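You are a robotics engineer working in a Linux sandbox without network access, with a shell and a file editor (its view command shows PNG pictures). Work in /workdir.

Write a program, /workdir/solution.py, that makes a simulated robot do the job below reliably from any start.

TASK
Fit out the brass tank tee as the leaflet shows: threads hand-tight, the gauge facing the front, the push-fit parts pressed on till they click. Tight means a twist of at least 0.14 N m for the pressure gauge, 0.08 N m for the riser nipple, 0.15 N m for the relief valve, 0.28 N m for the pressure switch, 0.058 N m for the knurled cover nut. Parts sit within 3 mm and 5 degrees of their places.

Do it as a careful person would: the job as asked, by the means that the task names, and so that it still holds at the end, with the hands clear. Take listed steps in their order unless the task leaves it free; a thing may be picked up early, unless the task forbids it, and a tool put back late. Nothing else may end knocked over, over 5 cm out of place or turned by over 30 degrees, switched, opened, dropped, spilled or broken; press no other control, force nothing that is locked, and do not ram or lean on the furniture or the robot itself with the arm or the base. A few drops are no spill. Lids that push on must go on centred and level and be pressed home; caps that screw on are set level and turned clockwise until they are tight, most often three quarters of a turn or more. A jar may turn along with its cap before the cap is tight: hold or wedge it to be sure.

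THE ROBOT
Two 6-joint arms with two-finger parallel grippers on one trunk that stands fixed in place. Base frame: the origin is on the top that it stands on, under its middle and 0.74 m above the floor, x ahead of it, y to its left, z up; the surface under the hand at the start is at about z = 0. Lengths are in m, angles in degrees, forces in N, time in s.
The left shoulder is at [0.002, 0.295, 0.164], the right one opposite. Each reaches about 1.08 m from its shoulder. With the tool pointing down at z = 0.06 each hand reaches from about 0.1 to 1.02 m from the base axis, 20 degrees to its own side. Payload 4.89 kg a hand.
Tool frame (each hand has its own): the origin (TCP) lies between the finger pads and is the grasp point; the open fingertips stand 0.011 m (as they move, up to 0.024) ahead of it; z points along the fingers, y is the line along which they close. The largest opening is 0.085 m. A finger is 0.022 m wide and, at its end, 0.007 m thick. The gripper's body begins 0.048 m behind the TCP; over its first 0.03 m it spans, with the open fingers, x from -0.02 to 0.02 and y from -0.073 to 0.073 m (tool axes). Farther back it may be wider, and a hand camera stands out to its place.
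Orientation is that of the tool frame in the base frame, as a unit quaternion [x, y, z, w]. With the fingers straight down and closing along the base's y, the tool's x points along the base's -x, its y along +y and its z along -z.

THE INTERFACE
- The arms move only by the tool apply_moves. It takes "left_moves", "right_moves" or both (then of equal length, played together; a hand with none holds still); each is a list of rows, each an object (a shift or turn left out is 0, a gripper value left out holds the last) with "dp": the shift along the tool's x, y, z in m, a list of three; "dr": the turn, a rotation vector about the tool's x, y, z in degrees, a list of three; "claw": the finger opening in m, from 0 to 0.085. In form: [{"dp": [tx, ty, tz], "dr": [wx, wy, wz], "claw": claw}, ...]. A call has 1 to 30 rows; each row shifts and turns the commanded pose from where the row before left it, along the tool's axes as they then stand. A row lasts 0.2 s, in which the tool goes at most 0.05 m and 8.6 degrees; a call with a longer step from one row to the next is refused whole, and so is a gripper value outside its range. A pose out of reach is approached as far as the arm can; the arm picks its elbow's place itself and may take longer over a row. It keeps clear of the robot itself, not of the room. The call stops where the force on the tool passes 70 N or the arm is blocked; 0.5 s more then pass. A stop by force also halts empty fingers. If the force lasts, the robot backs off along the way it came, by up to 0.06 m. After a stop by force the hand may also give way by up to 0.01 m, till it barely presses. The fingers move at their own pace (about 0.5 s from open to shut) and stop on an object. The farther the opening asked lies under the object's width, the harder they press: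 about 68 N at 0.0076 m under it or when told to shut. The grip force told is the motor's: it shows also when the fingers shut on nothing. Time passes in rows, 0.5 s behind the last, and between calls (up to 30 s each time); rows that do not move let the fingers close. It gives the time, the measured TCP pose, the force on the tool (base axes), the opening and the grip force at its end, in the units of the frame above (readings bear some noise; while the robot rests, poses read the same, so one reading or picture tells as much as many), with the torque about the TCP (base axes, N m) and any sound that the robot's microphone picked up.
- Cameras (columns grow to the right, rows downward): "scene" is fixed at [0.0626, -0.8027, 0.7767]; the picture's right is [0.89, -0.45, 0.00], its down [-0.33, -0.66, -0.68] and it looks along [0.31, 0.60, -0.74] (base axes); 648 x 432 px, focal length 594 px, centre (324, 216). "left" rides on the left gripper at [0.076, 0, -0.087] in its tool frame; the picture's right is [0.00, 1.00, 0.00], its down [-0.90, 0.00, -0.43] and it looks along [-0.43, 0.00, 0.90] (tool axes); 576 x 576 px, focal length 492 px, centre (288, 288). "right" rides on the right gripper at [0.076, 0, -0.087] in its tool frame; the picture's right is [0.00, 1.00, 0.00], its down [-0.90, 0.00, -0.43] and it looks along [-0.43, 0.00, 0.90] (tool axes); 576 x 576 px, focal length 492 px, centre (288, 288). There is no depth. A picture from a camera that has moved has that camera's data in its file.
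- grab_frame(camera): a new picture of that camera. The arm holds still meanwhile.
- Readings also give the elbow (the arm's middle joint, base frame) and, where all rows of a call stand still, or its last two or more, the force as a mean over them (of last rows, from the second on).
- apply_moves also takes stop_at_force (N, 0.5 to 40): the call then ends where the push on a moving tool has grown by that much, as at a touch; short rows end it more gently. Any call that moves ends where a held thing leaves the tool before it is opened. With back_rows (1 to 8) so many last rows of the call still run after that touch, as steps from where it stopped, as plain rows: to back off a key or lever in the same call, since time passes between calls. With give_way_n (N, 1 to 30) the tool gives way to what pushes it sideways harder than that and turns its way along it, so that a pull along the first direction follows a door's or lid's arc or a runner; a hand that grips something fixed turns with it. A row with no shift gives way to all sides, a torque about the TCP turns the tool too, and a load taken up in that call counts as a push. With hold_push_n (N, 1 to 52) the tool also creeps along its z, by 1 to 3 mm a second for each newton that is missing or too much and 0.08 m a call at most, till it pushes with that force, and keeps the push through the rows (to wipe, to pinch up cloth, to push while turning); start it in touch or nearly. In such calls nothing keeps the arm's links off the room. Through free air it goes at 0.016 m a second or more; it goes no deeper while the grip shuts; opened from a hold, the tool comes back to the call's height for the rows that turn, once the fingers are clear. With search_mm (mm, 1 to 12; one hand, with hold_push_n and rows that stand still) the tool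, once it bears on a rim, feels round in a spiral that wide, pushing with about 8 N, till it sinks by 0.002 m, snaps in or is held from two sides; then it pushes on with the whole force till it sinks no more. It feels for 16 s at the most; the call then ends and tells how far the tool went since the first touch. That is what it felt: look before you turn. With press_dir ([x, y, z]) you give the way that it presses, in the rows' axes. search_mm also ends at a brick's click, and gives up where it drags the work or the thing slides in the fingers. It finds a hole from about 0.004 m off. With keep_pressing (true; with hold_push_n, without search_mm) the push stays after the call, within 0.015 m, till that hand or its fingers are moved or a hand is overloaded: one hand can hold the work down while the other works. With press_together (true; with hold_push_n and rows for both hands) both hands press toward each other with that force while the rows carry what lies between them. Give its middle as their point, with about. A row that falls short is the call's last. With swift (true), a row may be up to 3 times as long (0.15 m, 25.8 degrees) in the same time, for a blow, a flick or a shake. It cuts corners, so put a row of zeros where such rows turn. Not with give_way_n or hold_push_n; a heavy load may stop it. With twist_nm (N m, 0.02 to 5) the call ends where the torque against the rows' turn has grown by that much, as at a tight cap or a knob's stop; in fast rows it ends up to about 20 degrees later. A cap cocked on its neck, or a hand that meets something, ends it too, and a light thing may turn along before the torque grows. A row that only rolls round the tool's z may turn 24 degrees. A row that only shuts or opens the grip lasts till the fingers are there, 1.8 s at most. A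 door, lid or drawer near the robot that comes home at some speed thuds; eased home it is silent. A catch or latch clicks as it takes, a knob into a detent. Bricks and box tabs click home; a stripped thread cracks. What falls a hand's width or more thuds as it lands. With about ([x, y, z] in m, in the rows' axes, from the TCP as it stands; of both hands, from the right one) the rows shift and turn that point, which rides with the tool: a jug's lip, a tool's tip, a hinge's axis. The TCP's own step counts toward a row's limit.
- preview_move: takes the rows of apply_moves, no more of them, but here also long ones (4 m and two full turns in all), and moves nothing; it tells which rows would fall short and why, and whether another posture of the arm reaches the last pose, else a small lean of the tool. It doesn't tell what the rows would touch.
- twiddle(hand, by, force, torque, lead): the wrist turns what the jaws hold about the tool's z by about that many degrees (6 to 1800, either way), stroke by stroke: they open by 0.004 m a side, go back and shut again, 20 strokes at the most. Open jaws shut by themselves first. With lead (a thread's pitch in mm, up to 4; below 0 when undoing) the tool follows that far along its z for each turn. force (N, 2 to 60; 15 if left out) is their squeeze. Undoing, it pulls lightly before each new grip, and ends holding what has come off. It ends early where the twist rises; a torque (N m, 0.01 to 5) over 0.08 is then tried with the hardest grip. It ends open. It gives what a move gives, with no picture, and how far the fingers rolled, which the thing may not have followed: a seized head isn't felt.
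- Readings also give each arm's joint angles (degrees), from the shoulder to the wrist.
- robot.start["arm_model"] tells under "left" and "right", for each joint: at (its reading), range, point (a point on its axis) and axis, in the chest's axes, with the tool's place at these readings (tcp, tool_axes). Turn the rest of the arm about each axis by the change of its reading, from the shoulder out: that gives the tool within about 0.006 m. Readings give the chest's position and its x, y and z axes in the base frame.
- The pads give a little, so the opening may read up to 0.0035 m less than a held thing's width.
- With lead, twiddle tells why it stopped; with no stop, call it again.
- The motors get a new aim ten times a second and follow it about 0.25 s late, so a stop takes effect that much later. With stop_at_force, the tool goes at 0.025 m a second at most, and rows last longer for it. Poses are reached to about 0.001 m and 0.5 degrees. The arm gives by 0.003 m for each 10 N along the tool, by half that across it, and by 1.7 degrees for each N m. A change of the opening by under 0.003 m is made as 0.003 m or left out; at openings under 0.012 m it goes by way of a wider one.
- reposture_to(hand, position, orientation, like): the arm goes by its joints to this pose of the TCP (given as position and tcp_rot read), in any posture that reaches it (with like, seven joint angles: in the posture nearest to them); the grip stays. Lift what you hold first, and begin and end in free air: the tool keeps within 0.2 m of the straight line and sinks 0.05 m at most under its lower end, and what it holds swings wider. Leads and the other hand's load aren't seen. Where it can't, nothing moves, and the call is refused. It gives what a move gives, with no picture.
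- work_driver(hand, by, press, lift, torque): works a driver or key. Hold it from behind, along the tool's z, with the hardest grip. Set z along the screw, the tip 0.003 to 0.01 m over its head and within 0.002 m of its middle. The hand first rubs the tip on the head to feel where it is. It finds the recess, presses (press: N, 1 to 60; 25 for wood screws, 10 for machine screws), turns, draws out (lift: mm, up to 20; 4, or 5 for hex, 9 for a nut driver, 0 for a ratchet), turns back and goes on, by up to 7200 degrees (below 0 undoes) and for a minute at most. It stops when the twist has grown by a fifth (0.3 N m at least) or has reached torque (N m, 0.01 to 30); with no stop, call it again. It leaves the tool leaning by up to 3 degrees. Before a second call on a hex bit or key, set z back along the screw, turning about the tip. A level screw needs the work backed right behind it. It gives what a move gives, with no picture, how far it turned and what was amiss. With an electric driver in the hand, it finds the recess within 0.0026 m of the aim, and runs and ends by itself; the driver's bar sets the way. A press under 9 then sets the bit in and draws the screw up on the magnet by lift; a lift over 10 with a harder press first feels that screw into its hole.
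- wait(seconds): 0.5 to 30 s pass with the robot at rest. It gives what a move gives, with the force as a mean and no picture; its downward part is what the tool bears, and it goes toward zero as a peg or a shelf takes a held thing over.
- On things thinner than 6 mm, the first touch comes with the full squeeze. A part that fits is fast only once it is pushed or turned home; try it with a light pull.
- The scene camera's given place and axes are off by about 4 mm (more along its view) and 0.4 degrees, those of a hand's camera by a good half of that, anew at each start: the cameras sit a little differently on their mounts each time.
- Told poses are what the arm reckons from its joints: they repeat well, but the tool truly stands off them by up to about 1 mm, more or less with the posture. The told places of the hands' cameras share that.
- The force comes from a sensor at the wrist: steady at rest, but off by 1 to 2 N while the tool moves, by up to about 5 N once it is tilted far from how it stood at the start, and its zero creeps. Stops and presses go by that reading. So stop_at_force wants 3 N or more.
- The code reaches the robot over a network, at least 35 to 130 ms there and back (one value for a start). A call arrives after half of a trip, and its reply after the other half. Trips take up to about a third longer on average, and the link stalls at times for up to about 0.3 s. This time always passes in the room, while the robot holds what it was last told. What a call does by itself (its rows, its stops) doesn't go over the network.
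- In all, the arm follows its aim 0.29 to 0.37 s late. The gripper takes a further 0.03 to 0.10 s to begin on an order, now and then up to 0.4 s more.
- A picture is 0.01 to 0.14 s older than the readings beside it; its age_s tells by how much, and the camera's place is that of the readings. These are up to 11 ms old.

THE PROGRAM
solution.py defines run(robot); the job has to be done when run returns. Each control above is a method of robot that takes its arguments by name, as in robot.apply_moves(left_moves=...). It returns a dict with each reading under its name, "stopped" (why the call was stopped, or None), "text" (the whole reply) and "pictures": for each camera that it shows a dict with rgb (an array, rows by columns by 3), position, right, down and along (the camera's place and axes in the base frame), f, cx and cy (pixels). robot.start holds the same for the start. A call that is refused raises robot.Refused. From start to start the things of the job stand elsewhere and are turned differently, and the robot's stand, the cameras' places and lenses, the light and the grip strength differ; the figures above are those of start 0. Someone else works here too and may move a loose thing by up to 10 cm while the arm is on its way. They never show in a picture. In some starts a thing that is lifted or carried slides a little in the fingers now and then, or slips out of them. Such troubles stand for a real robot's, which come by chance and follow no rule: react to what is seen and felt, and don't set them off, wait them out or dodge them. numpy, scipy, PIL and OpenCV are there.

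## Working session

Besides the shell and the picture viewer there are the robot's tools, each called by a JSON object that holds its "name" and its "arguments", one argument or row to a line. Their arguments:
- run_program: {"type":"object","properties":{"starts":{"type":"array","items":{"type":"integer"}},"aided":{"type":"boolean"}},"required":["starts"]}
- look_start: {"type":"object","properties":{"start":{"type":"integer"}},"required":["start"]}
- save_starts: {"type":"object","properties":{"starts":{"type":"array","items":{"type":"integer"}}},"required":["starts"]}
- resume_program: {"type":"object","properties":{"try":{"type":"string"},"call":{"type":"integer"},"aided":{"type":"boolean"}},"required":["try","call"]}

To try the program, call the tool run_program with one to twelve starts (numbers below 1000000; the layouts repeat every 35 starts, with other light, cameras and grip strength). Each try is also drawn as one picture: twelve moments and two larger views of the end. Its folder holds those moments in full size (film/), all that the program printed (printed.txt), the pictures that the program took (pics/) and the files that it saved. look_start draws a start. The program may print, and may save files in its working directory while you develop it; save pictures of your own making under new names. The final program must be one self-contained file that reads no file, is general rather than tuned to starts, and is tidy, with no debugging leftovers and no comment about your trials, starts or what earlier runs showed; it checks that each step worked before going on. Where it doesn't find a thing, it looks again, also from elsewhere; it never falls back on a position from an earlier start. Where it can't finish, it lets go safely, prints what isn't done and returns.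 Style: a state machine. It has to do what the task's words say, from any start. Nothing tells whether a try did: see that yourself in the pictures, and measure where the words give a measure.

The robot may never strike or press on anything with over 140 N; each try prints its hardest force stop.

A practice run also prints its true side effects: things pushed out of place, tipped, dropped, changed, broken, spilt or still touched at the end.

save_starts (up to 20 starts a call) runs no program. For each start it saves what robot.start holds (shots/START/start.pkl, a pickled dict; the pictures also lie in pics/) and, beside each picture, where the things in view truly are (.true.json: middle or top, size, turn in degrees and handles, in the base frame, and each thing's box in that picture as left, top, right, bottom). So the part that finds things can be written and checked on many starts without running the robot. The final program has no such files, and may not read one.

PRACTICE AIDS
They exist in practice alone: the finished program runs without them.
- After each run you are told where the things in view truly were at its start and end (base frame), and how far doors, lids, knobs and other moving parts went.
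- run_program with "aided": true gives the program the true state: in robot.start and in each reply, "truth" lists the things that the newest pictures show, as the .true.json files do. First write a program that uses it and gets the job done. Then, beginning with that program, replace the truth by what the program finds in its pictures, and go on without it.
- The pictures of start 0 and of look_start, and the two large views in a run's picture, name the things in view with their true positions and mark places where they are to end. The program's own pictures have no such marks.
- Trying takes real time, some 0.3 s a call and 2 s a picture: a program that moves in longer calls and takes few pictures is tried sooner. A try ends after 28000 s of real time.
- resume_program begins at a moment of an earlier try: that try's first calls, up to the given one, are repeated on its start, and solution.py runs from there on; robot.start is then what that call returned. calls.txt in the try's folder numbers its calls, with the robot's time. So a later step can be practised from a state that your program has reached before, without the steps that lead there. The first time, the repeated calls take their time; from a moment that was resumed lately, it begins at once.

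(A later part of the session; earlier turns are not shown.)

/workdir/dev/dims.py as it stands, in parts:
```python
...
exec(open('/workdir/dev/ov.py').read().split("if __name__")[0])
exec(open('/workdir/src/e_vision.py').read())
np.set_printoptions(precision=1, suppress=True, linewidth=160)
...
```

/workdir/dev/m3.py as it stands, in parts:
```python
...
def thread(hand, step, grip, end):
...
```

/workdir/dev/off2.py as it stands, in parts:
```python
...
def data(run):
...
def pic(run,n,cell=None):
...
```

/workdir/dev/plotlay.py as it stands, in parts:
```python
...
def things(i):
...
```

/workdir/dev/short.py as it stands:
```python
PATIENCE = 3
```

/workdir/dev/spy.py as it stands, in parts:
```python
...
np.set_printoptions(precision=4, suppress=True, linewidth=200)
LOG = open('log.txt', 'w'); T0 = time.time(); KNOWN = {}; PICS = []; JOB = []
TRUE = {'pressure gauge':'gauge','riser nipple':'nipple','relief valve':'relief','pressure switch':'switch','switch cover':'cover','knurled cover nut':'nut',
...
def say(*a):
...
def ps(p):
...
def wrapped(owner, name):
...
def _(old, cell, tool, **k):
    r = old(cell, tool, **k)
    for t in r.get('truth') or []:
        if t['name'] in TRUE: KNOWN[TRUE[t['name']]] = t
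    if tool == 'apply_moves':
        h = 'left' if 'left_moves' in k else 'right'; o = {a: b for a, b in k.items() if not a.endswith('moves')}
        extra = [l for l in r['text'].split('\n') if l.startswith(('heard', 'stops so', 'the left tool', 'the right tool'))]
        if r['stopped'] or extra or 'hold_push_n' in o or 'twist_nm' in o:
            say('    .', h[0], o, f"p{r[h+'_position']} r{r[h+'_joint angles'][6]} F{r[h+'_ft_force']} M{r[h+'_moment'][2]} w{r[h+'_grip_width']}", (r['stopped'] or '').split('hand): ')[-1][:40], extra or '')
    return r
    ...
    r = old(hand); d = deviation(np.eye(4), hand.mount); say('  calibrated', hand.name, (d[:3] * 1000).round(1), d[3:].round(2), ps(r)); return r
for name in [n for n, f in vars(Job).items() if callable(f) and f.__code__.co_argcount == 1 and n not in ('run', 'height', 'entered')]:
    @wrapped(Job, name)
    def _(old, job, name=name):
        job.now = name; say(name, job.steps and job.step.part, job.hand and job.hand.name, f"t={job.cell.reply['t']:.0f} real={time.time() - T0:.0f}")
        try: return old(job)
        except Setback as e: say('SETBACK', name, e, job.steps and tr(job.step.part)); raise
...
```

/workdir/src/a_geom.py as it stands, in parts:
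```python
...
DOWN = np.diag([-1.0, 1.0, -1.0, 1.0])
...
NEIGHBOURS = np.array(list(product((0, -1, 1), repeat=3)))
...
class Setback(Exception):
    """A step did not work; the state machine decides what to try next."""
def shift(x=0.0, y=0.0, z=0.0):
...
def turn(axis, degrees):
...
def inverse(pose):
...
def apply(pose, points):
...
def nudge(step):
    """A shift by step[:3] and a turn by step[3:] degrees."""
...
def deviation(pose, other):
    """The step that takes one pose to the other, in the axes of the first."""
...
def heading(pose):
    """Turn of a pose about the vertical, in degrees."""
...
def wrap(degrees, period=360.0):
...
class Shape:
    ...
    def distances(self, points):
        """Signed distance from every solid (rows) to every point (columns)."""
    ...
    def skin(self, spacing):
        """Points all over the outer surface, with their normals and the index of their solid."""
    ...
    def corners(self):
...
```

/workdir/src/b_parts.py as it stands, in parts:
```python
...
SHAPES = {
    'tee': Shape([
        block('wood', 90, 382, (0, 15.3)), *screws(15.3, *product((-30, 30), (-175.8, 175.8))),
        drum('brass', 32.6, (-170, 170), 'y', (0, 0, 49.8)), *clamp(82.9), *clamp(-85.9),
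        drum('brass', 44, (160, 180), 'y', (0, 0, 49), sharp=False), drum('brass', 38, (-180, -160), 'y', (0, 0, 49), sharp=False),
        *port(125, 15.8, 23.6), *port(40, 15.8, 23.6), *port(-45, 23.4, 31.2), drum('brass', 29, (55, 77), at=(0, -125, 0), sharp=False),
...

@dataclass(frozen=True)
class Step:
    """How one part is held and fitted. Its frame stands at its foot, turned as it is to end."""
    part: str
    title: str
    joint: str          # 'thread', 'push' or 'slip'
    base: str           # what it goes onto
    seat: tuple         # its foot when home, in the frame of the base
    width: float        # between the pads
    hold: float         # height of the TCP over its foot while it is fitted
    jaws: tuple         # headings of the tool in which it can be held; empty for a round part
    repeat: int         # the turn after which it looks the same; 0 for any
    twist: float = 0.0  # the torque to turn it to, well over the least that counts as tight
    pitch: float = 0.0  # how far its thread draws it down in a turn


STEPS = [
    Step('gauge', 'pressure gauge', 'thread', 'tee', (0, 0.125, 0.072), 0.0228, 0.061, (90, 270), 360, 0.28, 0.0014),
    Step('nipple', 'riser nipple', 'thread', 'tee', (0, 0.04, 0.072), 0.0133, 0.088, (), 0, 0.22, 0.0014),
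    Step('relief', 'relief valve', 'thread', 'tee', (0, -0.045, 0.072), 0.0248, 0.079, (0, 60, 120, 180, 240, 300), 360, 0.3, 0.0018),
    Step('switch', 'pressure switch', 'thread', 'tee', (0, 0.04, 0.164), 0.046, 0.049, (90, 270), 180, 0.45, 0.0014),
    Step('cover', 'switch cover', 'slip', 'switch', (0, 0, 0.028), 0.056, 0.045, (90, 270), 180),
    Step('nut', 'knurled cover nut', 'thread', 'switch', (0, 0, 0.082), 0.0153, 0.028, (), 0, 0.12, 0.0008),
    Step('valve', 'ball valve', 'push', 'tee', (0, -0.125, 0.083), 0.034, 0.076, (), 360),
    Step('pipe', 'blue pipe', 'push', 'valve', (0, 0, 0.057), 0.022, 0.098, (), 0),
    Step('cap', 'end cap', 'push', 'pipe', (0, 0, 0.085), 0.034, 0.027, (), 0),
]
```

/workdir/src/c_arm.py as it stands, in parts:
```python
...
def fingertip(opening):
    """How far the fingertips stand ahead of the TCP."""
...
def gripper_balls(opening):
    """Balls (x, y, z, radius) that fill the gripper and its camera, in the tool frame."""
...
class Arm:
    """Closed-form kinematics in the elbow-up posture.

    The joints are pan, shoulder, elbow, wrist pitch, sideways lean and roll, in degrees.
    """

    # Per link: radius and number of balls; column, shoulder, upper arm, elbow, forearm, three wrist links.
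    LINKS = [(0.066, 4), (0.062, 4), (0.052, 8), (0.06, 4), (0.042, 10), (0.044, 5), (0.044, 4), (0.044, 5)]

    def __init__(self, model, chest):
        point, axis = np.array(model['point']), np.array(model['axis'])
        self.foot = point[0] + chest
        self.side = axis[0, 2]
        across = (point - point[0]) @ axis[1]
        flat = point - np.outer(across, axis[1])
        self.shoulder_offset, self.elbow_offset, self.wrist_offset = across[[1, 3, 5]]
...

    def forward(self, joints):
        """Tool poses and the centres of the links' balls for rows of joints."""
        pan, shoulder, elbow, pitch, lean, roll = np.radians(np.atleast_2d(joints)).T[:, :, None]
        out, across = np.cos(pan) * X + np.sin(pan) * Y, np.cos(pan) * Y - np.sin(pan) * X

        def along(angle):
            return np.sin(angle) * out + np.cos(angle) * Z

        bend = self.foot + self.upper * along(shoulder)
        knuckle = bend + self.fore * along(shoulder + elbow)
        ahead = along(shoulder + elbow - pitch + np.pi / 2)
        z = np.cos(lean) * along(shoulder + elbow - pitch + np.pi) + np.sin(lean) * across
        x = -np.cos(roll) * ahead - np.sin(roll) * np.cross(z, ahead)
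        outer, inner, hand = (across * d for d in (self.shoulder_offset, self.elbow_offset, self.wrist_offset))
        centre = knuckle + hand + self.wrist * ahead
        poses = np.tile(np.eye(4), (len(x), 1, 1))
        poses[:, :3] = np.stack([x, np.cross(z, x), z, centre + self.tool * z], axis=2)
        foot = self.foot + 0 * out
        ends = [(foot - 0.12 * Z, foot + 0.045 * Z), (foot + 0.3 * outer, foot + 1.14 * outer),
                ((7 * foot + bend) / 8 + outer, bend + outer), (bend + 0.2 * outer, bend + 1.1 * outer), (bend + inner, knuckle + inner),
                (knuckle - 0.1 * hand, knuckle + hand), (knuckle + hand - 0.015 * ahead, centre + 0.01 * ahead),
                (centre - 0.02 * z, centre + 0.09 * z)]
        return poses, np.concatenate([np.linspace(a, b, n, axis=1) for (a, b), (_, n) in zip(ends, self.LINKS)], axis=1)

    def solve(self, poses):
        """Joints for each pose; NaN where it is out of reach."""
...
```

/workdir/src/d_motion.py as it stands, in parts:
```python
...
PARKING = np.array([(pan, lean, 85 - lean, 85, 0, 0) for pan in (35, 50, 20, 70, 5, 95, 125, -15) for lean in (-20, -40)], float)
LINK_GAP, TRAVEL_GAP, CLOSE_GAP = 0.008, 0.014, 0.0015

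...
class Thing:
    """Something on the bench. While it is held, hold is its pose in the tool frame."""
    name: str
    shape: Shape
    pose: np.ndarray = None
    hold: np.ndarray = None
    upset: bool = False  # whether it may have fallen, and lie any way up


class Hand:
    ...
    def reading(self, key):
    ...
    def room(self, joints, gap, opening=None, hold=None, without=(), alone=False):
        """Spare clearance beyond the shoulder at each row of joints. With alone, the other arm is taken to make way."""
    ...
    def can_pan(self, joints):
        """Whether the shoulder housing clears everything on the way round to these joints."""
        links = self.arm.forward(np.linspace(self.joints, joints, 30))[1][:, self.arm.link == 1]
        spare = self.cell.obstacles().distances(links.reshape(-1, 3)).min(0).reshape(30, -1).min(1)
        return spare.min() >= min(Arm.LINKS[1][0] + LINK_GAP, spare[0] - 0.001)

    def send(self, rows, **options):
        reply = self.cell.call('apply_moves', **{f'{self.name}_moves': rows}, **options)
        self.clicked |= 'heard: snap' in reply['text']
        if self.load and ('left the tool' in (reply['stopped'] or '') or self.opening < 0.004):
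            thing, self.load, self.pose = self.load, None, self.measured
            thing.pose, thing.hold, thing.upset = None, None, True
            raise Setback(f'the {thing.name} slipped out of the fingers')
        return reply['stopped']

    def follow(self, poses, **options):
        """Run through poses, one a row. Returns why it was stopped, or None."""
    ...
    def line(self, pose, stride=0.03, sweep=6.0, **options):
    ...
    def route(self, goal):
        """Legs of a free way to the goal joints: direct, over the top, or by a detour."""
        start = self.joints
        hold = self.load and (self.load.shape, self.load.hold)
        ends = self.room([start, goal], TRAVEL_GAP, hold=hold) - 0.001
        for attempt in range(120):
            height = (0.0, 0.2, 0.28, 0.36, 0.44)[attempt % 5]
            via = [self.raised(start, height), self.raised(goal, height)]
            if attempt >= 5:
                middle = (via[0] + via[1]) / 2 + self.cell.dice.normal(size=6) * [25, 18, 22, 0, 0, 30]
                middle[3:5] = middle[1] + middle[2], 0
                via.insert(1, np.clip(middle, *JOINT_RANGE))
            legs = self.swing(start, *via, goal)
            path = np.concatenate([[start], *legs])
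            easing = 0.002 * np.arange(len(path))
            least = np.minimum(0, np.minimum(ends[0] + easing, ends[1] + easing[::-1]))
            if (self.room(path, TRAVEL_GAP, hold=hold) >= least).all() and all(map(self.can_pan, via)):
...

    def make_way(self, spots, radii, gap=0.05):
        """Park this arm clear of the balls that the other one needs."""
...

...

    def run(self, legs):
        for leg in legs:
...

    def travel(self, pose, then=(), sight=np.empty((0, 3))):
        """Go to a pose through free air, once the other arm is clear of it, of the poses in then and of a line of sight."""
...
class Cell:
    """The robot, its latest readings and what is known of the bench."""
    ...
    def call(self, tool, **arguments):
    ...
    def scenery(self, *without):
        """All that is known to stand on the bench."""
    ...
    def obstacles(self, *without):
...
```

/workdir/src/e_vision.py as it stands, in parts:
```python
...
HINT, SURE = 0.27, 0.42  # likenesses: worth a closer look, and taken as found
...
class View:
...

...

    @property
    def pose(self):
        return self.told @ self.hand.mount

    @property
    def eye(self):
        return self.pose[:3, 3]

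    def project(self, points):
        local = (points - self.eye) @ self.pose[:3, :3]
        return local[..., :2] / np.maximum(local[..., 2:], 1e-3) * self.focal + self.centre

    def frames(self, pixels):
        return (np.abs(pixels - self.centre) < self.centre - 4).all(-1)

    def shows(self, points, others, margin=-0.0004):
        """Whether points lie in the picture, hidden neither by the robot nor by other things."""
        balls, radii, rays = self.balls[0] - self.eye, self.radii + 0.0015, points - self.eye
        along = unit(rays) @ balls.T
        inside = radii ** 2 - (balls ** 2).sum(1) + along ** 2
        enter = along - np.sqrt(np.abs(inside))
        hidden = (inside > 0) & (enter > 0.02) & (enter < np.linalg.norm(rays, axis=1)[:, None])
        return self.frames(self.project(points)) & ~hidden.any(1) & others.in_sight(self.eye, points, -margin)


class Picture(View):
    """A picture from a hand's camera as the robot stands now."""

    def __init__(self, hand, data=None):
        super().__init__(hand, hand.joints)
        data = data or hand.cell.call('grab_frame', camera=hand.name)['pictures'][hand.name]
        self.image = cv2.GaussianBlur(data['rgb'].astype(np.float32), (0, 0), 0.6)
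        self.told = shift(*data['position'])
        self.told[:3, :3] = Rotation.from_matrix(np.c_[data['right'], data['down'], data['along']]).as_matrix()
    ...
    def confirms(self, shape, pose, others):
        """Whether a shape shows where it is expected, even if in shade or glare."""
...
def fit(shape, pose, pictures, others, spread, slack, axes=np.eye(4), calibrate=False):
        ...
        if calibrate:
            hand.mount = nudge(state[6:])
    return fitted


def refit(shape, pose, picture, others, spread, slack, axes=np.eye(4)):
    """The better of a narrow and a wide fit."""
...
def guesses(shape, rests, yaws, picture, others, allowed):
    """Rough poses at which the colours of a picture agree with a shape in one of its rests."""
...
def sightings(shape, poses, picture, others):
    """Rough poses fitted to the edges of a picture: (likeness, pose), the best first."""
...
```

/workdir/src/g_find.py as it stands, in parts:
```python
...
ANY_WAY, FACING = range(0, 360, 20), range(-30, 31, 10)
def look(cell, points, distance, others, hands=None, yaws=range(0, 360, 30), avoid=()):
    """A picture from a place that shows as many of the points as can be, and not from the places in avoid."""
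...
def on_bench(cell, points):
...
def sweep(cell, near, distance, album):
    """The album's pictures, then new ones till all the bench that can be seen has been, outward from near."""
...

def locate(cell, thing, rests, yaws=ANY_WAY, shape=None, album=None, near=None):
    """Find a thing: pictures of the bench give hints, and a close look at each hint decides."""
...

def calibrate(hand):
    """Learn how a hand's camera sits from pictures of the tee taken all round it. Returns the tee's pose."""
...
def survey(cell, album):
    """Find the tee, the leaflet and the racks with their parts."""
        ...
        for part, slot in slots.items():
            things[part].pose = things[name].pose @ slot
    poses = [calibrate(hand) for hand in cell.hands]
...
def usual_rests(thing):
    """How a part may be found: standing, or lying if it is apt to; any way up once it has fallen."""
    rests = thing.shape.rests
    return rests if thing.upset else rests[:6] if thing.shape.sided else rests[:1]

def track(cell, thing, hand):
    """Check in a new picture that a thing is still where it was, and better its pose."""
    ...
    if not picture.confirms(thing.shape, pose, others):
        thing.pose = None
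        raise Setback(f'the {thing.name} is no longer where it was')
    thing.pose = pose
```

```bash
cd /workdir; cp -r src dev/src_v024; python - <<'EOF'
import re
def sub(f, a, b, n=1):
    s=open(f).read(); assert s.count(a)>=1, (f,a); open(f,'w').write(s.replace(a,b) if n==0 else s.replace(a,b,n))
# ---- parts
s=open('src/b_parts.py').read(); i=s.index('@dataclass(frozen=True)\nclass Step')
s=s[:i]+'''@dataclass(frozen=True)
class Handle:
    """A place where a part can be gripped."""
    height: float     # over its foot
    width: float      # between the pads
    jaws: tuple = ()  # headings of the tool that meet its flats; empty where it is round


@dataclass(frozen=True)
class Step:
    """How one part is held and fitted. Its frame stands at its foot, turned as it is to end."""
    part: str
    title: str
    joint: str          # 'thread', 'push' or 'slip'
    base: str           # what it goes onto
    seat: tuple         # its foot when home, in the frame of the base
    repeat: int         # the turn after which it looks the same; 0 for any
    hold: float         # height of the TCP over its foot while it is fitted
    handles: tuple      # the first is the one it is fitted by
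    twist: float = 0.0  # the torque to turn it to, well over the least that counts as tight
    pitch: float = 0.0  # how far its thread draws it down in a turn
    turns: int = 3      # from the start of its thread till it is tight

    @property
    def width(self):
        return self.handles[0].width

    @property
    def jaws(self):
        return self.handles[0].jaws


FLATS, EDGES, HEXAGON = (90, 270), (0, 180), tuple(range(0, 360, 60))
STEPS = [
    Step('gauge', 'pressure gauge', 'thread', 'tee', (0, 0.125, 0.072), 360, 0.061,
         (Handle(0.052, 0.0228, FLATS), Handle(0.049, 0.054, EDGES)), 0.28, 0.0014),
    Step('nipple', 'riser nipple', 'thread', 'tee', (0, 0.04, 0.072), 0, 0.088,
         (Handle(0.075, 0.0133), Handle(0.03, 0.0133)), 0.22, 0.0014),
    Step('relief', 'relief valve', 'thread', 'tee', (0, -0.045, 0.072), 360, 0.079, (Handle(0.063, 0.0248, HEXAGON),), 0.3, 0.0018),
    Step('switch', 'pressure switch', 'thread', 'tee', (0, 0.04, 0.164), 180, 0.049,
         (Handle(0.033, 0.046, FLATS), Handle(0.061, 0.0155)), 0.45, 0.0014),
    Step('cover', 'switch cover', 'slip', 'switch', (0, 0, 0.028), 180, 0.045, (Handle(0.03, 0.056, FLATS),)),
    Step('nut', 'knurled cover nut', 'thread', 'switch', (0, 0, 0.08), 0, 0.028, (Handle(0.008, 0.0153),), 0.12, 0.0009, 6),
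    Step('valve', 'ball valve', 'push', 'tee', (0, -0.125, 0.083), 360, 0.076, (Handle(0.066, 0.034), Handle(0.017, 0.034))),
    Step('pipe', 'blue pipe', 'push', 'valve', (0, 0, 0.057), 0, 0.098, (Handle(0.085, 0.022), Handle(0.03, 0.022))),
    Step('cap', 'end cap', 'push', 'pipe', (0, 0, 0.085), 0, 0.027, (Handle(0.016, 0.034),)),
]
'''
open('src/b_parts.py','w').write(s)
# ---- arm
sub('src/c_arm.py','LINKS = [(0.066, 4), (0.062, 4),','LINKS = [(0.066, 4), (0.062, 4),')
sub('src/c_arm.py','''    def forward(self''','''    def reading(self, joints):
        pan, shoulder, elbow, pitch, lean, roll = joints
        return np.array([self.side * pan, shoulder, 0, elbow, pitch, 90 - self.side * lean, self.side * roll])

    def forward(self''')
# ---- motion
f='src/d_motion.py'
sub(f,"LINK_GAP, TRAVEL_GAP, CLOSE_GAP = 0.008, 0.014, 0.0015","SHOULDER_GAP, LINK_GAP, TRAVEL_GAP, CLOSE_GAP = 0.03, 0.008, 0.014, 0.0015")
sub(f,"Arm.LINKS[1][0] + LINK_GAP","Arm.LINKS[1][0] + SHOULDER_GAP")
sub(f,'''    """Something on the bench. While it is held, hold is its pose in the tool frame."""
    name: str
    shape: Shape
    pose: np.ndarray = None
    hold: np.ndarray = None
    upset: bool = False  # whether it may have fallen, and lie any way up
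''','''    """Something on the bench."""
    name: str
    shape: Shape
    pose: np.ndarray = None  # where it was last known to stand; kept clear till it is found elsewhere
    sure: bool = False       # whether it is known to be there still
    hold: np.ndarray = None  # its pose in the tool frame while it is held
    fell: np.ndarray = None  # where it left the fingers; it may then lie any way up
''')
sub(f,"thing.pose, thing.hold, thing.upset = None, None, True","thing.sure, thing.hold, thing.fell = False, None, self.pose[:3, 3]")
sub(f,'''        start = self.joints
        hold =''','''        if not self.can_pan(goal):
            return None
        start = self.joints
        hold =''')
s=open(f).read(); i=s.index('    def make_way('); j=s.index('    def run(self, legs)')
s=s[:i]+'''    @property
    def parking(self):
        places = PARKING * [-self.arm.side, 1, 1, 1, 1, 1]
        return places[self.room(places, TRAVEL_GAP) > 0]

    def unfold(self):
        """Bring an arm that stands in another posture into the elbow-up one."""
        for joints in self.parking:
            if np.abs(self.arm.solve(self.measured)[0] - self.joints).max() < 5:
                return
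            pose = self.arm.forward(joints)[0][0]
            with suppress(Setback):
                self.cell.call('reposture_to', hand=self.name, position=pose[:3, 3].tolist(), like=self.arm.reading(joints).tolist(),
                               orientation=Rotation.from_matrix(pose[:3, :3]).as_quat().tolist())
                self.pose = self.measured

    def park(self, worth=lambda joints: 0):
        for goal in sorted(self.parking, key=worth, reverse=True):
            legs = self.route(goal)
            if legs is not None:
                return self.run(legs)

    def make_way(self, spots, radii):
        """Park this arm clear of the balls that the other one needs."""
        def spare(joints):
            centres, own = self.balls(joints)
            moving = slice((self.arm.link == 0).sum(), None)
            return min((np.linalg.norm(centres[0, moving, None] - spots, axis=2) - radii - own[moving, None]).min(), 0.1)

        if spare(self.joints) < 0.05:
            self.park(spare)

'''+s[j:]
open(f,'w').write(s)
# ---- vision
f='src/e_vision.py'
sub(f,'''            hand.mount = nudge(state[6:])
    return fitted
''','''            hand.mount = nudge(state[6:])
    return fitted @ turn(Z, -deviation(pose, fitted)[5]) if shape.plain else fitted
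''')
# ---- find
f='src/g_find.py'
s=open(f).read(); i=s.index('def locate('); j=s.index('def calibrate(')
s=s[:i]+'''def locate(cell, thing, rests, yaws=ANY_WAY, shape=None, album=None, distances=(0.52, 0.33)):
    """Find a thing: its last place and pictures of the bench give hints, and a close look at each hint decides."""
    shape, others, refuted = shape or thing.shape, cell.scenery(thing), []
    near = thing.fell if thing.fell is not None else thing.pose[:3, 3] if thing.pose is not None else 0.35 * X

    def seen(picture, *hints):
        rough = guesses(shape, rests, yaws, picture, others, lambda points: on_bench(cell, points))
        return sightings(shape, [*hints, *rough], picture, others)

    def hints():
        if thing.pose is not None:
            yield SURE, thing.pose
        for distance, pictures in zip(distances, ([] if album is None else album, [])):
            for picture in sweep(cell, near, distance, pictures):
                yield from seen(picture)

    for likeness, pose in hints():
        centre, eyes = apply(pose, shape.middle), []
        if likeness < HINT or sum(np.linalg.norm(centre - spot) < 0.015 for spot in refuted) >= 1 + (likeness > SURE):
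            continue
        refuted.append(centre)
        while likeness > HINT and len(eyes) < 3:
            points = apply(pose, shape.skin(shape.size / 7)[0])
            close = look(cell, points[points[:, 2] > 0.004], np.clip(1.15 * shape.size, 0.22, 0.6), others, avoid=eyes)
            hint, around = pose, [shift(*step) @ pose for step in NEIGHBOURS[::3] * min(shape.size / 25, 0.015)]
            likeness, pose = (close and seen(close, *around) or [(0, None)])[0]
            if likeness > SURE and np.linalg.norm(apply(pose, shape.middle) - apply(hint, shape.middle)) < 0.015:
                thing.pose, thing.sure = pose, True
                return close
            eyes.append(close and close.eye)
    raise Setback(f'the {thing.name} was not found')


'''+s[j:]
s=s.replace("things[part].pose = things[name].pose @ slot","things[part].pose, things[part].sure = things[name].pose @ slot, True")
s=s.replace("return rests if thing.upset else","return rests if thing.fell is not None else")
s=s.replace("        thing.pose = None\n        raise Setback(f'the {thing.name} is no longer","        thing.sure = False\n        raise Setback(f'the {thing.name} is no longer")
open(f,'w').write(s)
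EOF
cat > src/f_plan.py <<'EOF'


# ---------------------------------------------------------------- choosing grips and places

APPROACH = 0.085


@dataclass
class Plan:
    """Which hand takes a part how, and where to: its seat if final, else a free spot on the bench."""
    hand: Hand
    grip: np.ndarray
    width: float
    goal: np.ndarray
    final: bool


def grasp(height, yaw, lean=0.0, back=0.0):
    """A tool pose in a part's frame: aimed at its axis at a height, leaning about the closing line."""
    return shift(z=height) @ turn(Z, yaw) @ turn(Y, lean) @ DOWN @ shift(z=-back)


def opened(width):
    return min(0.085, width + 0.026)


def clear_approach(hand, pose, width, thing):
    """Whether the open hand can come along its fingers to pose, shut to a width there and leave upward."""
    poses = np.array([pose, pose @ shift(z=-0.03), shift(z=0.05) @ pose, pose @ shift(z=-APPROACH), shift(z=APPROACH) @ pose])
    joints = hand.arm.solve(poses)
    if np.isnan(joints).any() or np.ptp(joints, axis=0).max() > 60:
        return False
    return (all(hand.room(rows, CLOSE_GAP, opening, None, [thing], alone=True).min() >= 0
                for rows, opening in ((joints, opened(width)), (joints[0], width))) and hand.can_pan(joints[0]))


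def strain(hand, poses):
    """How awkward poses are for an arm: folded, stretched, leaning or rolled near its limit."""
    joints = hand.arm.solve(poses).T
    return ((joints[2] - 105) / 35) ** 2 + (joints[5] / 140) ** 4 + (joints[4] / 40) ** 2


def fitting_plans(cell, step, seat):
    """Grips from above that serve both to pick the upright part and to fit it, best first."""
    thing, found = cell.things[step.part], []
    for hand, yaw in product(cell.hands if thing.pose[2, 2] > 0.97 else (), step.jaws or np.arange(0, 360, 15) - heading(thing.pose)):
        grip = grasp(step.hold, yaw)
        if not clear_approach(hand, thing.pose @ grip, step.width, thing):
            continue
        spare = hand.room(hand.arm.solve(shift(z=0.012) @ thing.pose @ grip), 0, opened(step.width), None, [thing], alone=True)[0]
        for spin in range(0, 360, step.repeat or 45):
            goal = seat @ turn(Z, spin)
            cost = strain(hand, np.array([thing.pose @ grip, goal @ grip])) @ [1, 2] - 200 * min(spare, 0.012)
            cost += 5 * (step.joint == 'thread' and hand.arm.solve(goal @ grip)[0, 5] > 110)
            if not np.isnan(cost):
                found.append((cost, Plan(hand, grip, step.width, goal, True)))
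    plans = (plan for _, plan in sorted(found, key=lambda option: option[0]))
    return (plan for plan in plans if clear_approach(plan.hand, shift(z=0.012) @ plan.goal @ plan.grip, step.width, thing))


def free_spots(cell, thing):
    """Bare places on the bench that an arm reaches with ease, the nearest first, but not where the thing is."""
    spots = apply(cell.things['tee'].pose, list(product(np.arange(-0.2, 0.36, 0.04), np.arange(-0.6, 0.61, 0.04), [0.0])))
    space = cell.obstacles(thing).distances(spots + 0.03 * Z)[1:].min(0)
    radius = np.min([np.linalg.norm(spots - hand.arm.foot * [1, 1, 0], axis=1) for hand in cell.hands], axis=0)
    spots = spots[(space > 0.085) & (radius > 0.3) & (radius < 0.6)]
    return spots[np.argsort(np.linalg.norm(spots - thing.pose[:3, 3], axis=1))]


def bench_grips(thing, step, rest):
    """Grips that point down and clear the bench and the part, both as it lies and in another rest: (grip, width), best first."""
    up, found = np.array([thing.pose[2], rest[2]]), []
    level = np.degrees(np.arctan2(up[0, 1], up[0, 0])) + np.array([0, 180])
    for rank, handle in enumerate(step.handles):
        balls = gripper_balls(opened(handle.width))
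        both = np.r_[balls, gripper_balls(handle.width)]
        for yaw, lean in product(handle.jaws or (level if abs(up[0, 2]) < 0.9 else range(0, 360, 20)), range(-180, 180, 10)):
            slopes = up[:, :3] @ grasp(handle.height, yaw, lean)[:3, 1:3]
            if slopes[:, 1].max() > -0.4 or np.abs(slopes[:, 0]).max() > 0.6:
                continue
            for back in np.arange(0.002, 0.023, 0.002):
                grip = grasp(handle.height, yaw, lean, back)
                over_bench = apply(grip, both[:, :3]) @ up[:, :3].T + up[:, 3] - both[:, 3:]
                if over_bench.min() > CLOSE_GAP + 0.0003 and (thing.shape.distances(apply(grip, balls[:, :3])) - balls[:, 3]).min() > 0.001:
                    found.append((np.arccos(-slopes[:, 1].clip(-1)) ** 2 @ [2, 1] + 0.3 * rank + 20 * back, grip, handle.width))
                    break
    return [option[1:] for option in sorted(found, key=lambda option: option[0])]


def moving_plans(cell, step):
    """Grips that bring a part to a free spot: more nearly upright if that can be, else as it lies."""
    thing = cell.things[step.part]
    rests = sorted((rest for rest in thing.shape.rests if rest[2, 2] > thing.pose[2, 2] + 0.1), key=lambda rest: -rest[2, 2])
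    spots = free_spots(cell, thing)[:90:3]
    for rest in [*rests, shift(*-thing.pose[:2, 3]) @ thing.pose]:
        places = np.array([shift(*spot - apply(turn(Z, spin) @ rest, thing.shape.middle) * [1, 1, 0]) @ turn(Z, spin) @ rest
                           for spot in spots for spin in range(0, 360, 30)]).reshape(-1, 4, 4)
        for (grip, width), hand in product(bench_grips(thing, step, rest)[:60], cell.hands):
            if not clear_approach(hand, thing.pose @ grip, width, thing):
                continue
            # A part that is left lying has to be in reach of a grip that leans over its head.
            after = grasp(0.05, np.degrees(np.arctan2(rest[2, 1], rest[2, 0])), 55 * (rest[2, 2] < 0.9))
            costs = strain(hand, places @ grip) + np.fmin(*(strain(hand, places @ after @ turn(Z, roll)) for roll in (0, 180)))
            for index in np.argsort(costs + np.arange(len(places)) / 120)[:min(25, np.isfinite(costs).sum())]:
                if clear_approach(hand, places[index] @ grip, width, thing):
                    yield Plan(hand, grip, width, places[index], False)
EOF
cat > src/h_job.py <<'EOF'


# ---------------------------------------------------------------- the job

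PATIENCE = 9       # fresh starts with one part after which the job is given up
HOVER = 0.07       # height over its goal to which a part is brought
ROLL_END = 166     # the wrist turns this far either way
PRESS_OPENING = {'valve': 0.019, 'pipe': 0.011, 'cap': 0.0}
# How far a part may sit off its planned place in the tool frame, when gripped and once it has slid.
GRIPPED = (0.002, 0.0003, 0.0007, 0.1, 0.1, 0.1)
SLID = (0.005, 0.0003, 0.006, 0.5, 8, 0.3)


class Job:
    """The state machine. Each state returns the next; a Setback leads to recover."""

    def __init__(self, robot):
        self.cell, self.steps, self.tries = Cell(robot), list(STEPS), Counter()
        self.album = [Picture(hand, robot.start['pictures'][hand.name]) for hand in self.cell.hands]
        self.plan, self.surveyed = None, False

    @property
    def step(self):
        return self.steps[0]

    @property
    def thing(self):
        return self.cell.things[self.step.part]

    @property
    def hand(self):
        return self.plan.hand

    @property
    def held(self):
        return self.hand.measured @ self.thing.hold

    @property
    def height(self):
        return self.held[2, 3] - self.plan.goal[2, 3]

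    @property
    def lag(self):
        """The clockwise turn, from -15 degrees on, that brings the held part round to its heading."""
        return (heading(self.held) - heading(self.plan.goal) + 15) % 360 - 15

    def run(self):
        state = self.look_around
        while state:
            try:
                state = state()
            except Setback as setback:
                print(f'{self.step.title}: {setback}')
                self.tries[self.step.part] += 1
                state = self.recover if self.tries[self.step.part] < PATIENCE + 3 else self.finish

    # ------------------------------------------------------------ states

    def look_around(self):
        for hand in self.cell.hands:
            hand.grip(0.085)
            hand.unfold()
            hand.park()
        survey(self.cell, self.album)
        self.surveyed = True
        for thing in sorted(self.cell.things.values(), key=lambda thing: -thing.shape.size):
            if thing.pose is None:
                with suppress(Setback):
                    locate(self.cell, thing, usual_rests(thing), album=self.album, distances=[0.52])
        return self.find

    def find(self):
        self.plan = None
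        if self.tries[self.step.part] >= PATIENCE:
            return self.finish
        if not self.thing.sure:
            locate(self.cell, self.thing, usual_rests(self.thing))
        return self.choose_grip

    def choose_grip(self):
        """Take the part so that it can be fitted; failing that, so that it can first be moved to a free spot."""
        seat = self.cell.things[self.step.base].pose @ shift(*self.step.seat)
        self.plan = next(chain(fitting_plans(self.cell, self.step, seat), moving_plans(self.cell, self.step)), None)
        if self.plan is None:
            self.thing.sure = False
            raise Setback('no grip reaches it')
        return self.pick

    def pick(self):
        hand, thing, plan = self.hand, self.thing, self.plan
        planned = thing.pose @ plan.grip
        hand.grip(opened(plan.width))
        hand.travel(planned @ shift(z=-APPROACH), [planned])
        for _ in range(2):
            track(self.cell, thing, hand)
            error = deviation(planned, thing.pose @ plan.grip)
            if np.linalg.norm(error[:3]) > 0.006 or np.linalg.norm(error[3:]) > 10:
                raise Setback('it has moved')
            if hand.line(thing.pose @ plan.grip, 0.005, stop_at_force=8):
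                thing.sure = False
                raise Setback('the fingers met something')
        self.take(inverse(plan.grip), plan.width)
        if self.lift():
            return self.carry
        if not plan.final or np.linalg.norm(thing.pose[:3, 3] - plan.goal[:3, 3]) > 0.01:
            raise Setback('it is stuck')
        return self.tighten if self.step.joint == 'thread' else self.release

    def carry(self):
        """Bring the part over its goal, and see how it sits in the fingers."""
        hand, thing, shape = self.hand, self.thing, self.thing.shape
        tool = self.plan.goal @ inverse(thing.hold)
        hand.travel(shift(z=HOVER) @ tool, [tool @ turn(Z, roll) for roll in range(0, 360, 45)])
        picture, others = Picture(hand), self.cell.scenery()
        spin = [0, 0, 0, 0, 0, 8 * (shape.sided and self.plan.final)]
        fits = [refit(shape, shift(z=-sunk) @ self.held, picture, others, np.add(spread, spin), slack, hand.measured)
                for sunk, spread, slack in ((0, GRIPPED, 0.003), (0, SLID, 0.008), (0.007, SLID, 0.008))]
        pose = fits[np.argmax([picture.likeness(shape, pose, others) + 0.08 * (pose is fits[0]) for pose in fits])]
        if not picture.confirms(shape, pose, others):
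            raise Setback('it does not sit right in the fingers')
        thing.hold = inverse(hand.measured) @ pose
        hand.line(shift(z=0.05) @ self.plan.goal @ inverse(thing.hold), 0.01)
        if not self.plan.final:
            return self.set_down
        return self.start_thread if self.step.joint == 'thread' else self.slide_on

    def set_down(self):
        self.lower()
        self.let_go(self.plan.goal)
        self.hand.line(self.hand.pose @ shift(z=-APPROACH), 0.02)
        track(self.cell, self.thing, self.hand)
        self.tries[self.step.part] += 1
        return self.find

    def slide_on(self):
        """Lower the part over what takes it, and feel round for the way on if it bears on the rim."""
        self.hand.clicked = False
        self.lower()
        if self.height > (0.012 if self.step.joint == 'push' else 0.003):
            self.feel_in(15 if self.step.joint == 'push' else 8)
        if self.height > 0.012:
            raise Setback('it does not go on')
        return self.press if self.step.joint == 'push' else self.release

    def start_thread(self):
        """Press the part into the mouth of its thread, give it a first twist and try it with a light pull."""
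        hand, step = self.hand, self.step
        hand.line(shift(z=0.028 - self.height) @ hand.pose, 0.01)
        self.feel_in(8)
        if self.height > 0.02:
            raise Setback('it does not go in')
        self.thing.hold = inverse(hand.measured) @ shift(z=step.turns * step.pitch - self.height) @ self.held
        self.turn_part(40, 4, step.twist)
        if self.lift():
            raise Setback('its thread did not catch')
        self.thing.pose = self.held
        return self.tighten

    def tighten(self):
        """Turn stroke by stroke till the twist rises, slowly wherever the thread may end."""
        hand, step = self.hand, self.step
        foot, stop = self.regrip(self.held[:2, 3], 1), None
        for _ in range(8 * step.turns):
            if hand.joints[5] > ROLL_END - 8:
                self.regrip(foot, 1)
            lag = self.lag + 360 * (self.lag < -10)
            degrees, stride = (360, 5) if step.part == 'nut' else (lag + 13, 1.2) if lag < 27 else (lag - 22, 8)
            stopped = self.turn_part(min(ROLL_END - hand.joints[5], degrees), stride, step.twist)
            foot = foot + 0.00008 * np.clip(hand.reading('ft_force')[:2], -10, 10)
            if stopped and 'torque' not in stopped:
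                break
            if stopped and (stride < 2 and abs(self.lag) < 6 or stop is not None and abs(wrap(stop - self.lag)) < 8):
                return self.unscrew if step.repeat == 360 and abs(self.lag) > 4.5 else self.release
            stop = self.lag if stopped else None
        raise Setback('it did not come tight')

    def unscrew(self):
        """Take out a part that has come tight facing the wrong way, so that it can be started anew."""
        foot = self.held[:2, 3]
        for _ in range(4 * self.step.turns):
            if self.hand.joints[5] < 8 - ROLL_END:
                self.regrip(foot, -1)
            if self.turn_part(-ROLL_END - self.hand.joints[5], 3, 1.5 * self.step.twist) and self.lift():
                self.tries[self.step.part] += 1
                return self.carry if self.tries[self.step.part] < PATIENCE else self.recover
        raise Setback('it does not come out again')

    def press(self):
        """Let go and push on the part's top with the fingertips till it clicks."""
        hand, goal, opening = self.hand, self.plan.goal, PRESS_OPENING[self.step.part]
        top = self.thing.shape.corners[:, 2].max()
        tool = shift(*self.held[:2, 3], goal[2, 3]) @ grasp(top + fingertip(opening), heading(hand.pose))
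        self.let_go(goal)
        hand.line(shift(z=0.014) @ tool)
        hand.grip(opening)
        hand.line(shift(z=-0.006) @ tool, 0.002, stop_at_force=4)
        for force in (25, 38, 50, 52):
            if not hand.clicked:
                hand.follow([hand.pose] * 8, hold_push_n=force)
        hand.line(shift(z=0.02) @ tool)
        if not hand.clicked:
            raise Setback('it did not click')
        return self.release

    def release(self):
        self.let_go(self.plan.goal)
        self.hand.line(shift(z=0.06) @ self.hand.pose, 0.02)
        return self.check

    def check(self):
        track(self.cell, self.thing, self.hand)
        if np.linalg.norm(self.thing.pose[:3, 3] - self.plan.goal[:3, 3]) > 0.004:
            raise Setback('it does not sit in its place')
        self.thing.pose = self.plan.goal
        self.steps.pop(0)
        return self.find if self.steps else self.finish

    def recover(self):
        """Leave a held part where it is fast, or else stand it on a free spot, and draw the hand back."""
        if self.plan and self.hand.load:
            if self.lift():
                self.plan.goal = self.origin
                self.hand.travel(shift(z=HOVER) @ self.origin @ inverse(self.thing.hold))
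                self.lower()
                if self.height > 0.003:
                    self.feel_in(5)
                self.let_go(self.origin)
            else:
                self.let_go(self.held)
        if self.plan:
            self.hand.grip(opened(self.plan.width))
            self.hand.line(self.hand.pose @ shift(z=-APPROACH), 0.02)
        if self.surveyed:
            return self.find
        return self.look_around if self.tries[self.step.part] < 3 else self.finish

    def finish(self):
        for hand in self.cell.hands:
            with suppress(Setback):
                hand.park()
        print('Not done: ' + ', '.join(step.title for step in self.steps) if self.steps else 'All parts are fitted.')

    # ------------------------------------------------------------ what the states do with the hand

    def take(self, hold, width):
        self.hand.grip(0)
        if abs(self.hand.opening - width) > 0.004:
            self.thing.sure = False
            raise Setback('the fingers did not get it')
        self.thing.hold, self.hand.load = hold, self.thing

    def let_go(self, pose):
        self.thing.pose, self.thing.hold, self.hand.load = pose, None, None
        self.hand.grip(opened(self.plan.width))

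    def lift(self):
        """Raise the held part, gently at first. Returns False if it is fast."""
        if self.hand.line(shift(z=0.012) @ self.hand.pose, 0.003, stop_at_force=18):
            return False
        self.hand.line(shift(z=0.06) @ self.hand.pose, 0.02)
        return True

    def lower(self):
        """Feel the held part down onto its goal."""
        tool = self.plan.goal @ inverse(self.thing.hold)
        if not self.hand.line(shift(z=-0.012) @ tool, 0.0025, stop_at_force=4):
            raise Setback('it met nothing where it should')

    def feel_in(self, force):
        self.hand.follow([self.hand.pose] * 3, hold_push_n=force, search_mm=4, press_dir=(-self.hand.pose[2, :3]).tolist())

    def turn_part(self, degrees, stride, twist):
        """Turn the held part clockwise along its thread. Returns why it was stopped, or None."""
        axis, tool = self.hand.pose @ self.thing.hold, inverse(self.thing.hold)
        angles = np.linspace(0, degrees, int(np.ceil(abs(degrees) / stride)) + 1)[1:]
        return self.hand.follow([axis @ shift(z=-self.step.pitch * angle / 360) @ turn(Z, -angle) @ tool for angle in angles], twist_nm=twist)

    def regrip(self, foot, sense):
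        """Open, roll the wrist back against the sense of turning to where the part can be held again, and shut on its axis."""
        hand, step = self.hand, self.step
        part = shift(*foot, self.held[2, 3]) @ turn(Z, heading(self.held))
        yaw = min(step.jaws or range(0, 360, 2), key=lambda yaw: abs(wrap(heading(part) + yaw - heading(hand.pose))))
        back = sense * hand.joints[5] + ROLL_END
        back = sense * (back - back % (360 // len(step.jaws) if step.jaws else 1))
        lift = 0.032 * (step.part == 'switch')
        self.thing.pose, self.thing.hold, hand.load = part, None, None
        hand.grip(0.07 if step.jaws == FLATS else step.width + 0.014)
        hand.line(shift(z=lift) @ part @ grasp(step.hold, yaw))
        hand.follow([shift(z=lift) @ part @ grasp(step.hold, yaw + angle) for angle in np.linspace(0, back, int(abs(back) / 20) + 2)[1:]])
        hand.line(part @ grasp(step.hold, yaw + back))
        self.take(inverse(grasp(step.hold, yaw + back)), step.width)
        return foot


def run(robot):
    Job(robot).run()
EOF
```

```text
(no output)
```

```bash
cd /workdir; python - <<'EOF'
def sub(f, a, b):
    s=open(f).read(); assert s.count(a)==1, (f,a,s.count(a)); open(f,'w').write(s.replace(a,b))
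f='src/h_job.py'
sub(f,"return (heading(self.held) - heading(self.plan.goal) + 15) % 360 - 15","return (heading(self.held) - heading(self.plan.goal) + 15) % (self.step.repeat or 360) - 15")
sub(f,"lag = self.lag + 360 * (self.lag < -10)","lag = self.lag + (step.repeat or 360) * (self.lag < -10)")
sub(f,"for _ in range(8 * step.turns):","for _ in range(36):")
sub(f,"        if self.lift():\n            return self.carry","        if self.lift(12):\n            return self.carry")
sub(f,"        if self.lift():\n            raise Setback('its thread","        if self.lift(7):\n            raise Setback('its thread")
sub(f,"self.step.twist) and self.lift():","self.step.twist) and self.lift(25):")
sub(f,'''    def lift(self):
        """Raise the held part, gently at first. Returns False if it is fast."""
        if self.hand.line(shift(z=0.012) @ self.hand.pose, 0.003, stop_at_force=18):''','''    def lift(self, force):
        """Raise the held part, gently at first. Returns False if it holds fast against that force."""
        if self.hand.line(shift(z=0.012) @ self.hand.pose, 0.002, stop_at_force=force):''')
sub(f,'''        """Leave a held part where it is fast, or else stand it on a free spot, and draw the hand back."""
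        if self.plan and self.hand.load:
            if self.lift():
                self.plan.goal = self.origin
                self.hand.travel(shift(z=HOVER) @ self.origin @ inverse(self.thing.hold))
                self.lower()
                if self.height > 0.003:
                    self.feel_in(5)
                self.let_go(self.origin)
            else:
                self.let_go(self.held)
        if self.plan:
            self.hand.grip(opened(self.plan.width))
            self.hand.line(self.hand.pose @ shift(z=-APPROACH), 0.02)
''','''        """Leave a held part where it is fast; else, by turns, try again with it or take it back. Then draw the hand away."""
        tries = self.tries[self.step.part]
        if self.plan and self.hand.load:
            if self.hand.pose[2, 3] < self.plan.goal[2, 3] + self.step.hold + 0.06 and not self.lift(20):
                self.let_go(self.held)
            else:
                if tries % 2 == 0 or tries >= PATIENCE:
                    self.plan.goal, self.plan.final = self.thing.pose, False
                return self.carry
        if self.plan:
            self.hand.grip(opened(self.plan.width))
            if self.hand.pose[2, 3] < 0.33:
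                self.hand.line(self.hand.pose @ shift(z=-APPROACH), 0.02)
''')
sub(f,"return self.look_around if self.tries[self.step.part] < 3 else self.finish","return self.look_around if tries < 3 else self.finish")
sub(f,'''        self.lower()
        self.let_go(self.plan.goal)
''','''        self.lower()
        if self.height > 0.006:
            self.feel_in(5)
        self.let_go(self.plan.goal)
''')
sub(f,"        if not picture.confirms(shape, pose, others):\n            raise Setback('it does not sit right","        if self.plan.final and not picture.confirms(shape, pose, others):\n            raise Setback('it does not sit right")
sub(f,"        self.thing.pose = self.plan.goal\n        self.steps.pop(0)","        self.thing.pose = shift(*self.plan.goal[:3, 3]) @ turn(Z, heading(self.thing.pose))\n        self.steps.pop(0)")
f='dev/spy.py'
sub(f,"job.hand and job.hand.name","job.plan and job.hand.name")
sub(f,"not in ('run', 'height', 'entered')","not in ('run', 'lower')")
sub(f,"        if r['stopped'] or extra or","        extra = [l for l in extra if l not in SAID or l.startswith('heard')]; SAID.update(extra)\n        if 'search_mm' in o: o = {'search': o['hold_push_n']}; extra = [l for l in r['text'].split('\\n') if 'left_' not in l and 'right_' not in l and not l.startswith(('t:', 'chest', 'stops so', 'stopped'))]\n        if r['stopped'] or extra or 'search' in o or")
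sub(f,"JOB = []","JOB = []; SAID = set()")
sub(f,"        job.now = name; say(","        if name == 'pick': say('  plan', job.plan.final, 'grip', ps(job.plan.grip), 'goal', ps(job.plan.goal))\n        job.now = name; say(")
open('dev/short.py','w').write('''PATIENCE = 5; LIMIT = 4200
@wrapped(Cell, 'call')
def _(old, cell, tool, **k):
    if time.time() - T0 > LIMIT: say('TIME IS UP'); raise TimeoutError
    return old(cell, tool, **k)
''')
EOF
cat > dev/t1.py <<'EOF'
from off2 import *
d=data('024_start72'); cell,P=pic('024_start72',68); t=cell.things['valve']
t.pose=[p['things']['valve'][0] for p in d['pics'] if p['things']['valve'][0] is not None][0]
step=STEPS[6]; seat=cell.things['tee'].pose@shift(*step.seat)
for k in range(4):
    t0=time.time(); pl=next(chain(fitting_plans(cell,step,seat),moving_plans(cell,step)),None)
    print(pl and (pl.hand.name,pl.final,pl.grip[:3,2:].T,(t.pose@pl.grip)[:3,2],pl.goal[:3,3],pl.goal[:3,2]),round(time.time()-t0,1))
    if not pl or pl.final: break
    t.pose=pl.goal
for s in STEPS: print(s.part,[r[2,:3].round(2).tolist() for r in SHAPES[s.part].rests])
EOF
cd dev; python t1.py
```

```text
('left', False, array([[ 0.2165, -0.9763, -0.    ],
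       [-0.0017,  0.0078,  0.017 ]]), array([ 0.0013,  0.0066, -1.    ]), array([ 0.4558, -0.2097,  0.0172]), array([-0.7548,  0.6559, -0.0067])) 0.2
('right', False, array([[ 0.2165, -0.9763, -0.    ],
       [-0.0022,  0.0098,  0.066 ]]), array([ 0.0051, -0.0044, -1.    ]), array([ 0.6552, -0.4502,  0.0173]), array([-0.7548,  0.6559, -0.0067])) 0.2
('right', False, array([[ 0.1875, -0.8455, -0.5   ],
       [-0.0022,  0.0101,  0.072 ]]), array([ 0.3818, -0.3317, -0.8626]), array([ 0.583 , -0.4609,  0.0001]), array([0., 0., 1.])) 0.1
('right', True, array([[ 0.   ,  0.   , -1.   ],
       [ 0.   ,  0.   ,  0.076]]), array([ 0.,  0., -1.]), array([ 0.2667, -0.2251,  0.083 ]), array([0.0001, 0.0002, 1.    ])) 0.3
gauge [[0.0, 0.0, 1.0], [1.0, 0.0, 0.0], [-1.0, -0.0, 0.0], [-0.04, -0.9, 0.43], [-0.04, 0.9, 0.43], [-0.55, 0.72, 0.43], [-0.55, -0.72, 0.43], [-0.04, -0.92, -0.38], [-0.04, 0.92, -0.38], [-0.04, 0.61, -0.79], [-0.04, -0.61, -0.79], [-0.04, -0.13, -0.99], [-0.45, 0.71, -0.54], [-0.45, -0.71, -0.54], [-0.45, 0.34, -0.82], [-0.45, -0.34, -0.82]]
nipple [[0.0, 0.0, 1.0], [-0.38, 0.92, 0.0], [-0.0, -0.0, -1.0]]
relief [[0.0, 0.0, 1.0], [0.13, 0.99, -0.03], [0.13, -0.99, -0.03], [-0.38, 0.92, -0.03], [-0.38, -0.92, -0.03], [-0.79, -0.61, -0.03], [-0.79, 0.61, -0.03], [-0.99, 0.13, -0.03], [1.0, 0.0, 0.0], [0.86, -0.41, -0.32], [0.86, 0.41, -0.32], [-0.0, 0.0, -1.0]]
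switch [[0.0, 0.0, 1.0], [0.94, 0.0, -0.33], [-0.94, 0.0, -0.33], [0.69, 0.0, 0.73], [-0.69, 0.0, 0.73], [0.0, 0.48, 0.88], [0.0, -0.48, 0.88], [0.0, -0.8, -0.6], [0.0, 0.8, -0.6], [-0.0, 0.0, -1.0]]
cover [[0.0, 0.0, 1.0], [0.0, 0.0, -1.0], [-1.0, -0.0, 0.0], [1.0, 0.0, 0.0], [0.0, 1.0, 0.0], [0.0, -1.0, 0.0]]
nut [[0.0, 0.0, 1.0], [-0.61, -0.79, 0.0], [0.0, 0.0, -1.0], [-0.3, -0.73, -0.62]]
valve [[0.0, 0.0, 1.0], [-0.17, -0.98, 0.0], [-0.17, 0.98, 0.0], [-0.61, 0.79, 0.0], [-0.61, -0.79, 0.0], [-0.92, 0.38, 0.0], [-0.92, -0.38, 0.0], [0.89, 0.0, -0.45], [0.89, 0.0, 0.45], [1.0, 0.0, 0.0], [0.65, -0.5, -0.58], [0.65, 0.5, -0.58], [0.65, -0.5, 0.58], [0.65, 0.5, 0.58], [0.0, 0.0, -1.0]]
pipe [[0.0, 0.0, 1.0], [-0.38, -0.92, 0.0], [-0.0, 0.0, -1.0]]
cap [[0.0, 0.0, 1.0], [-0.0, 0.0, -1.0], [-0.13, -0.99, 0.0], [-0.75, -0.31, -0.58]]
```

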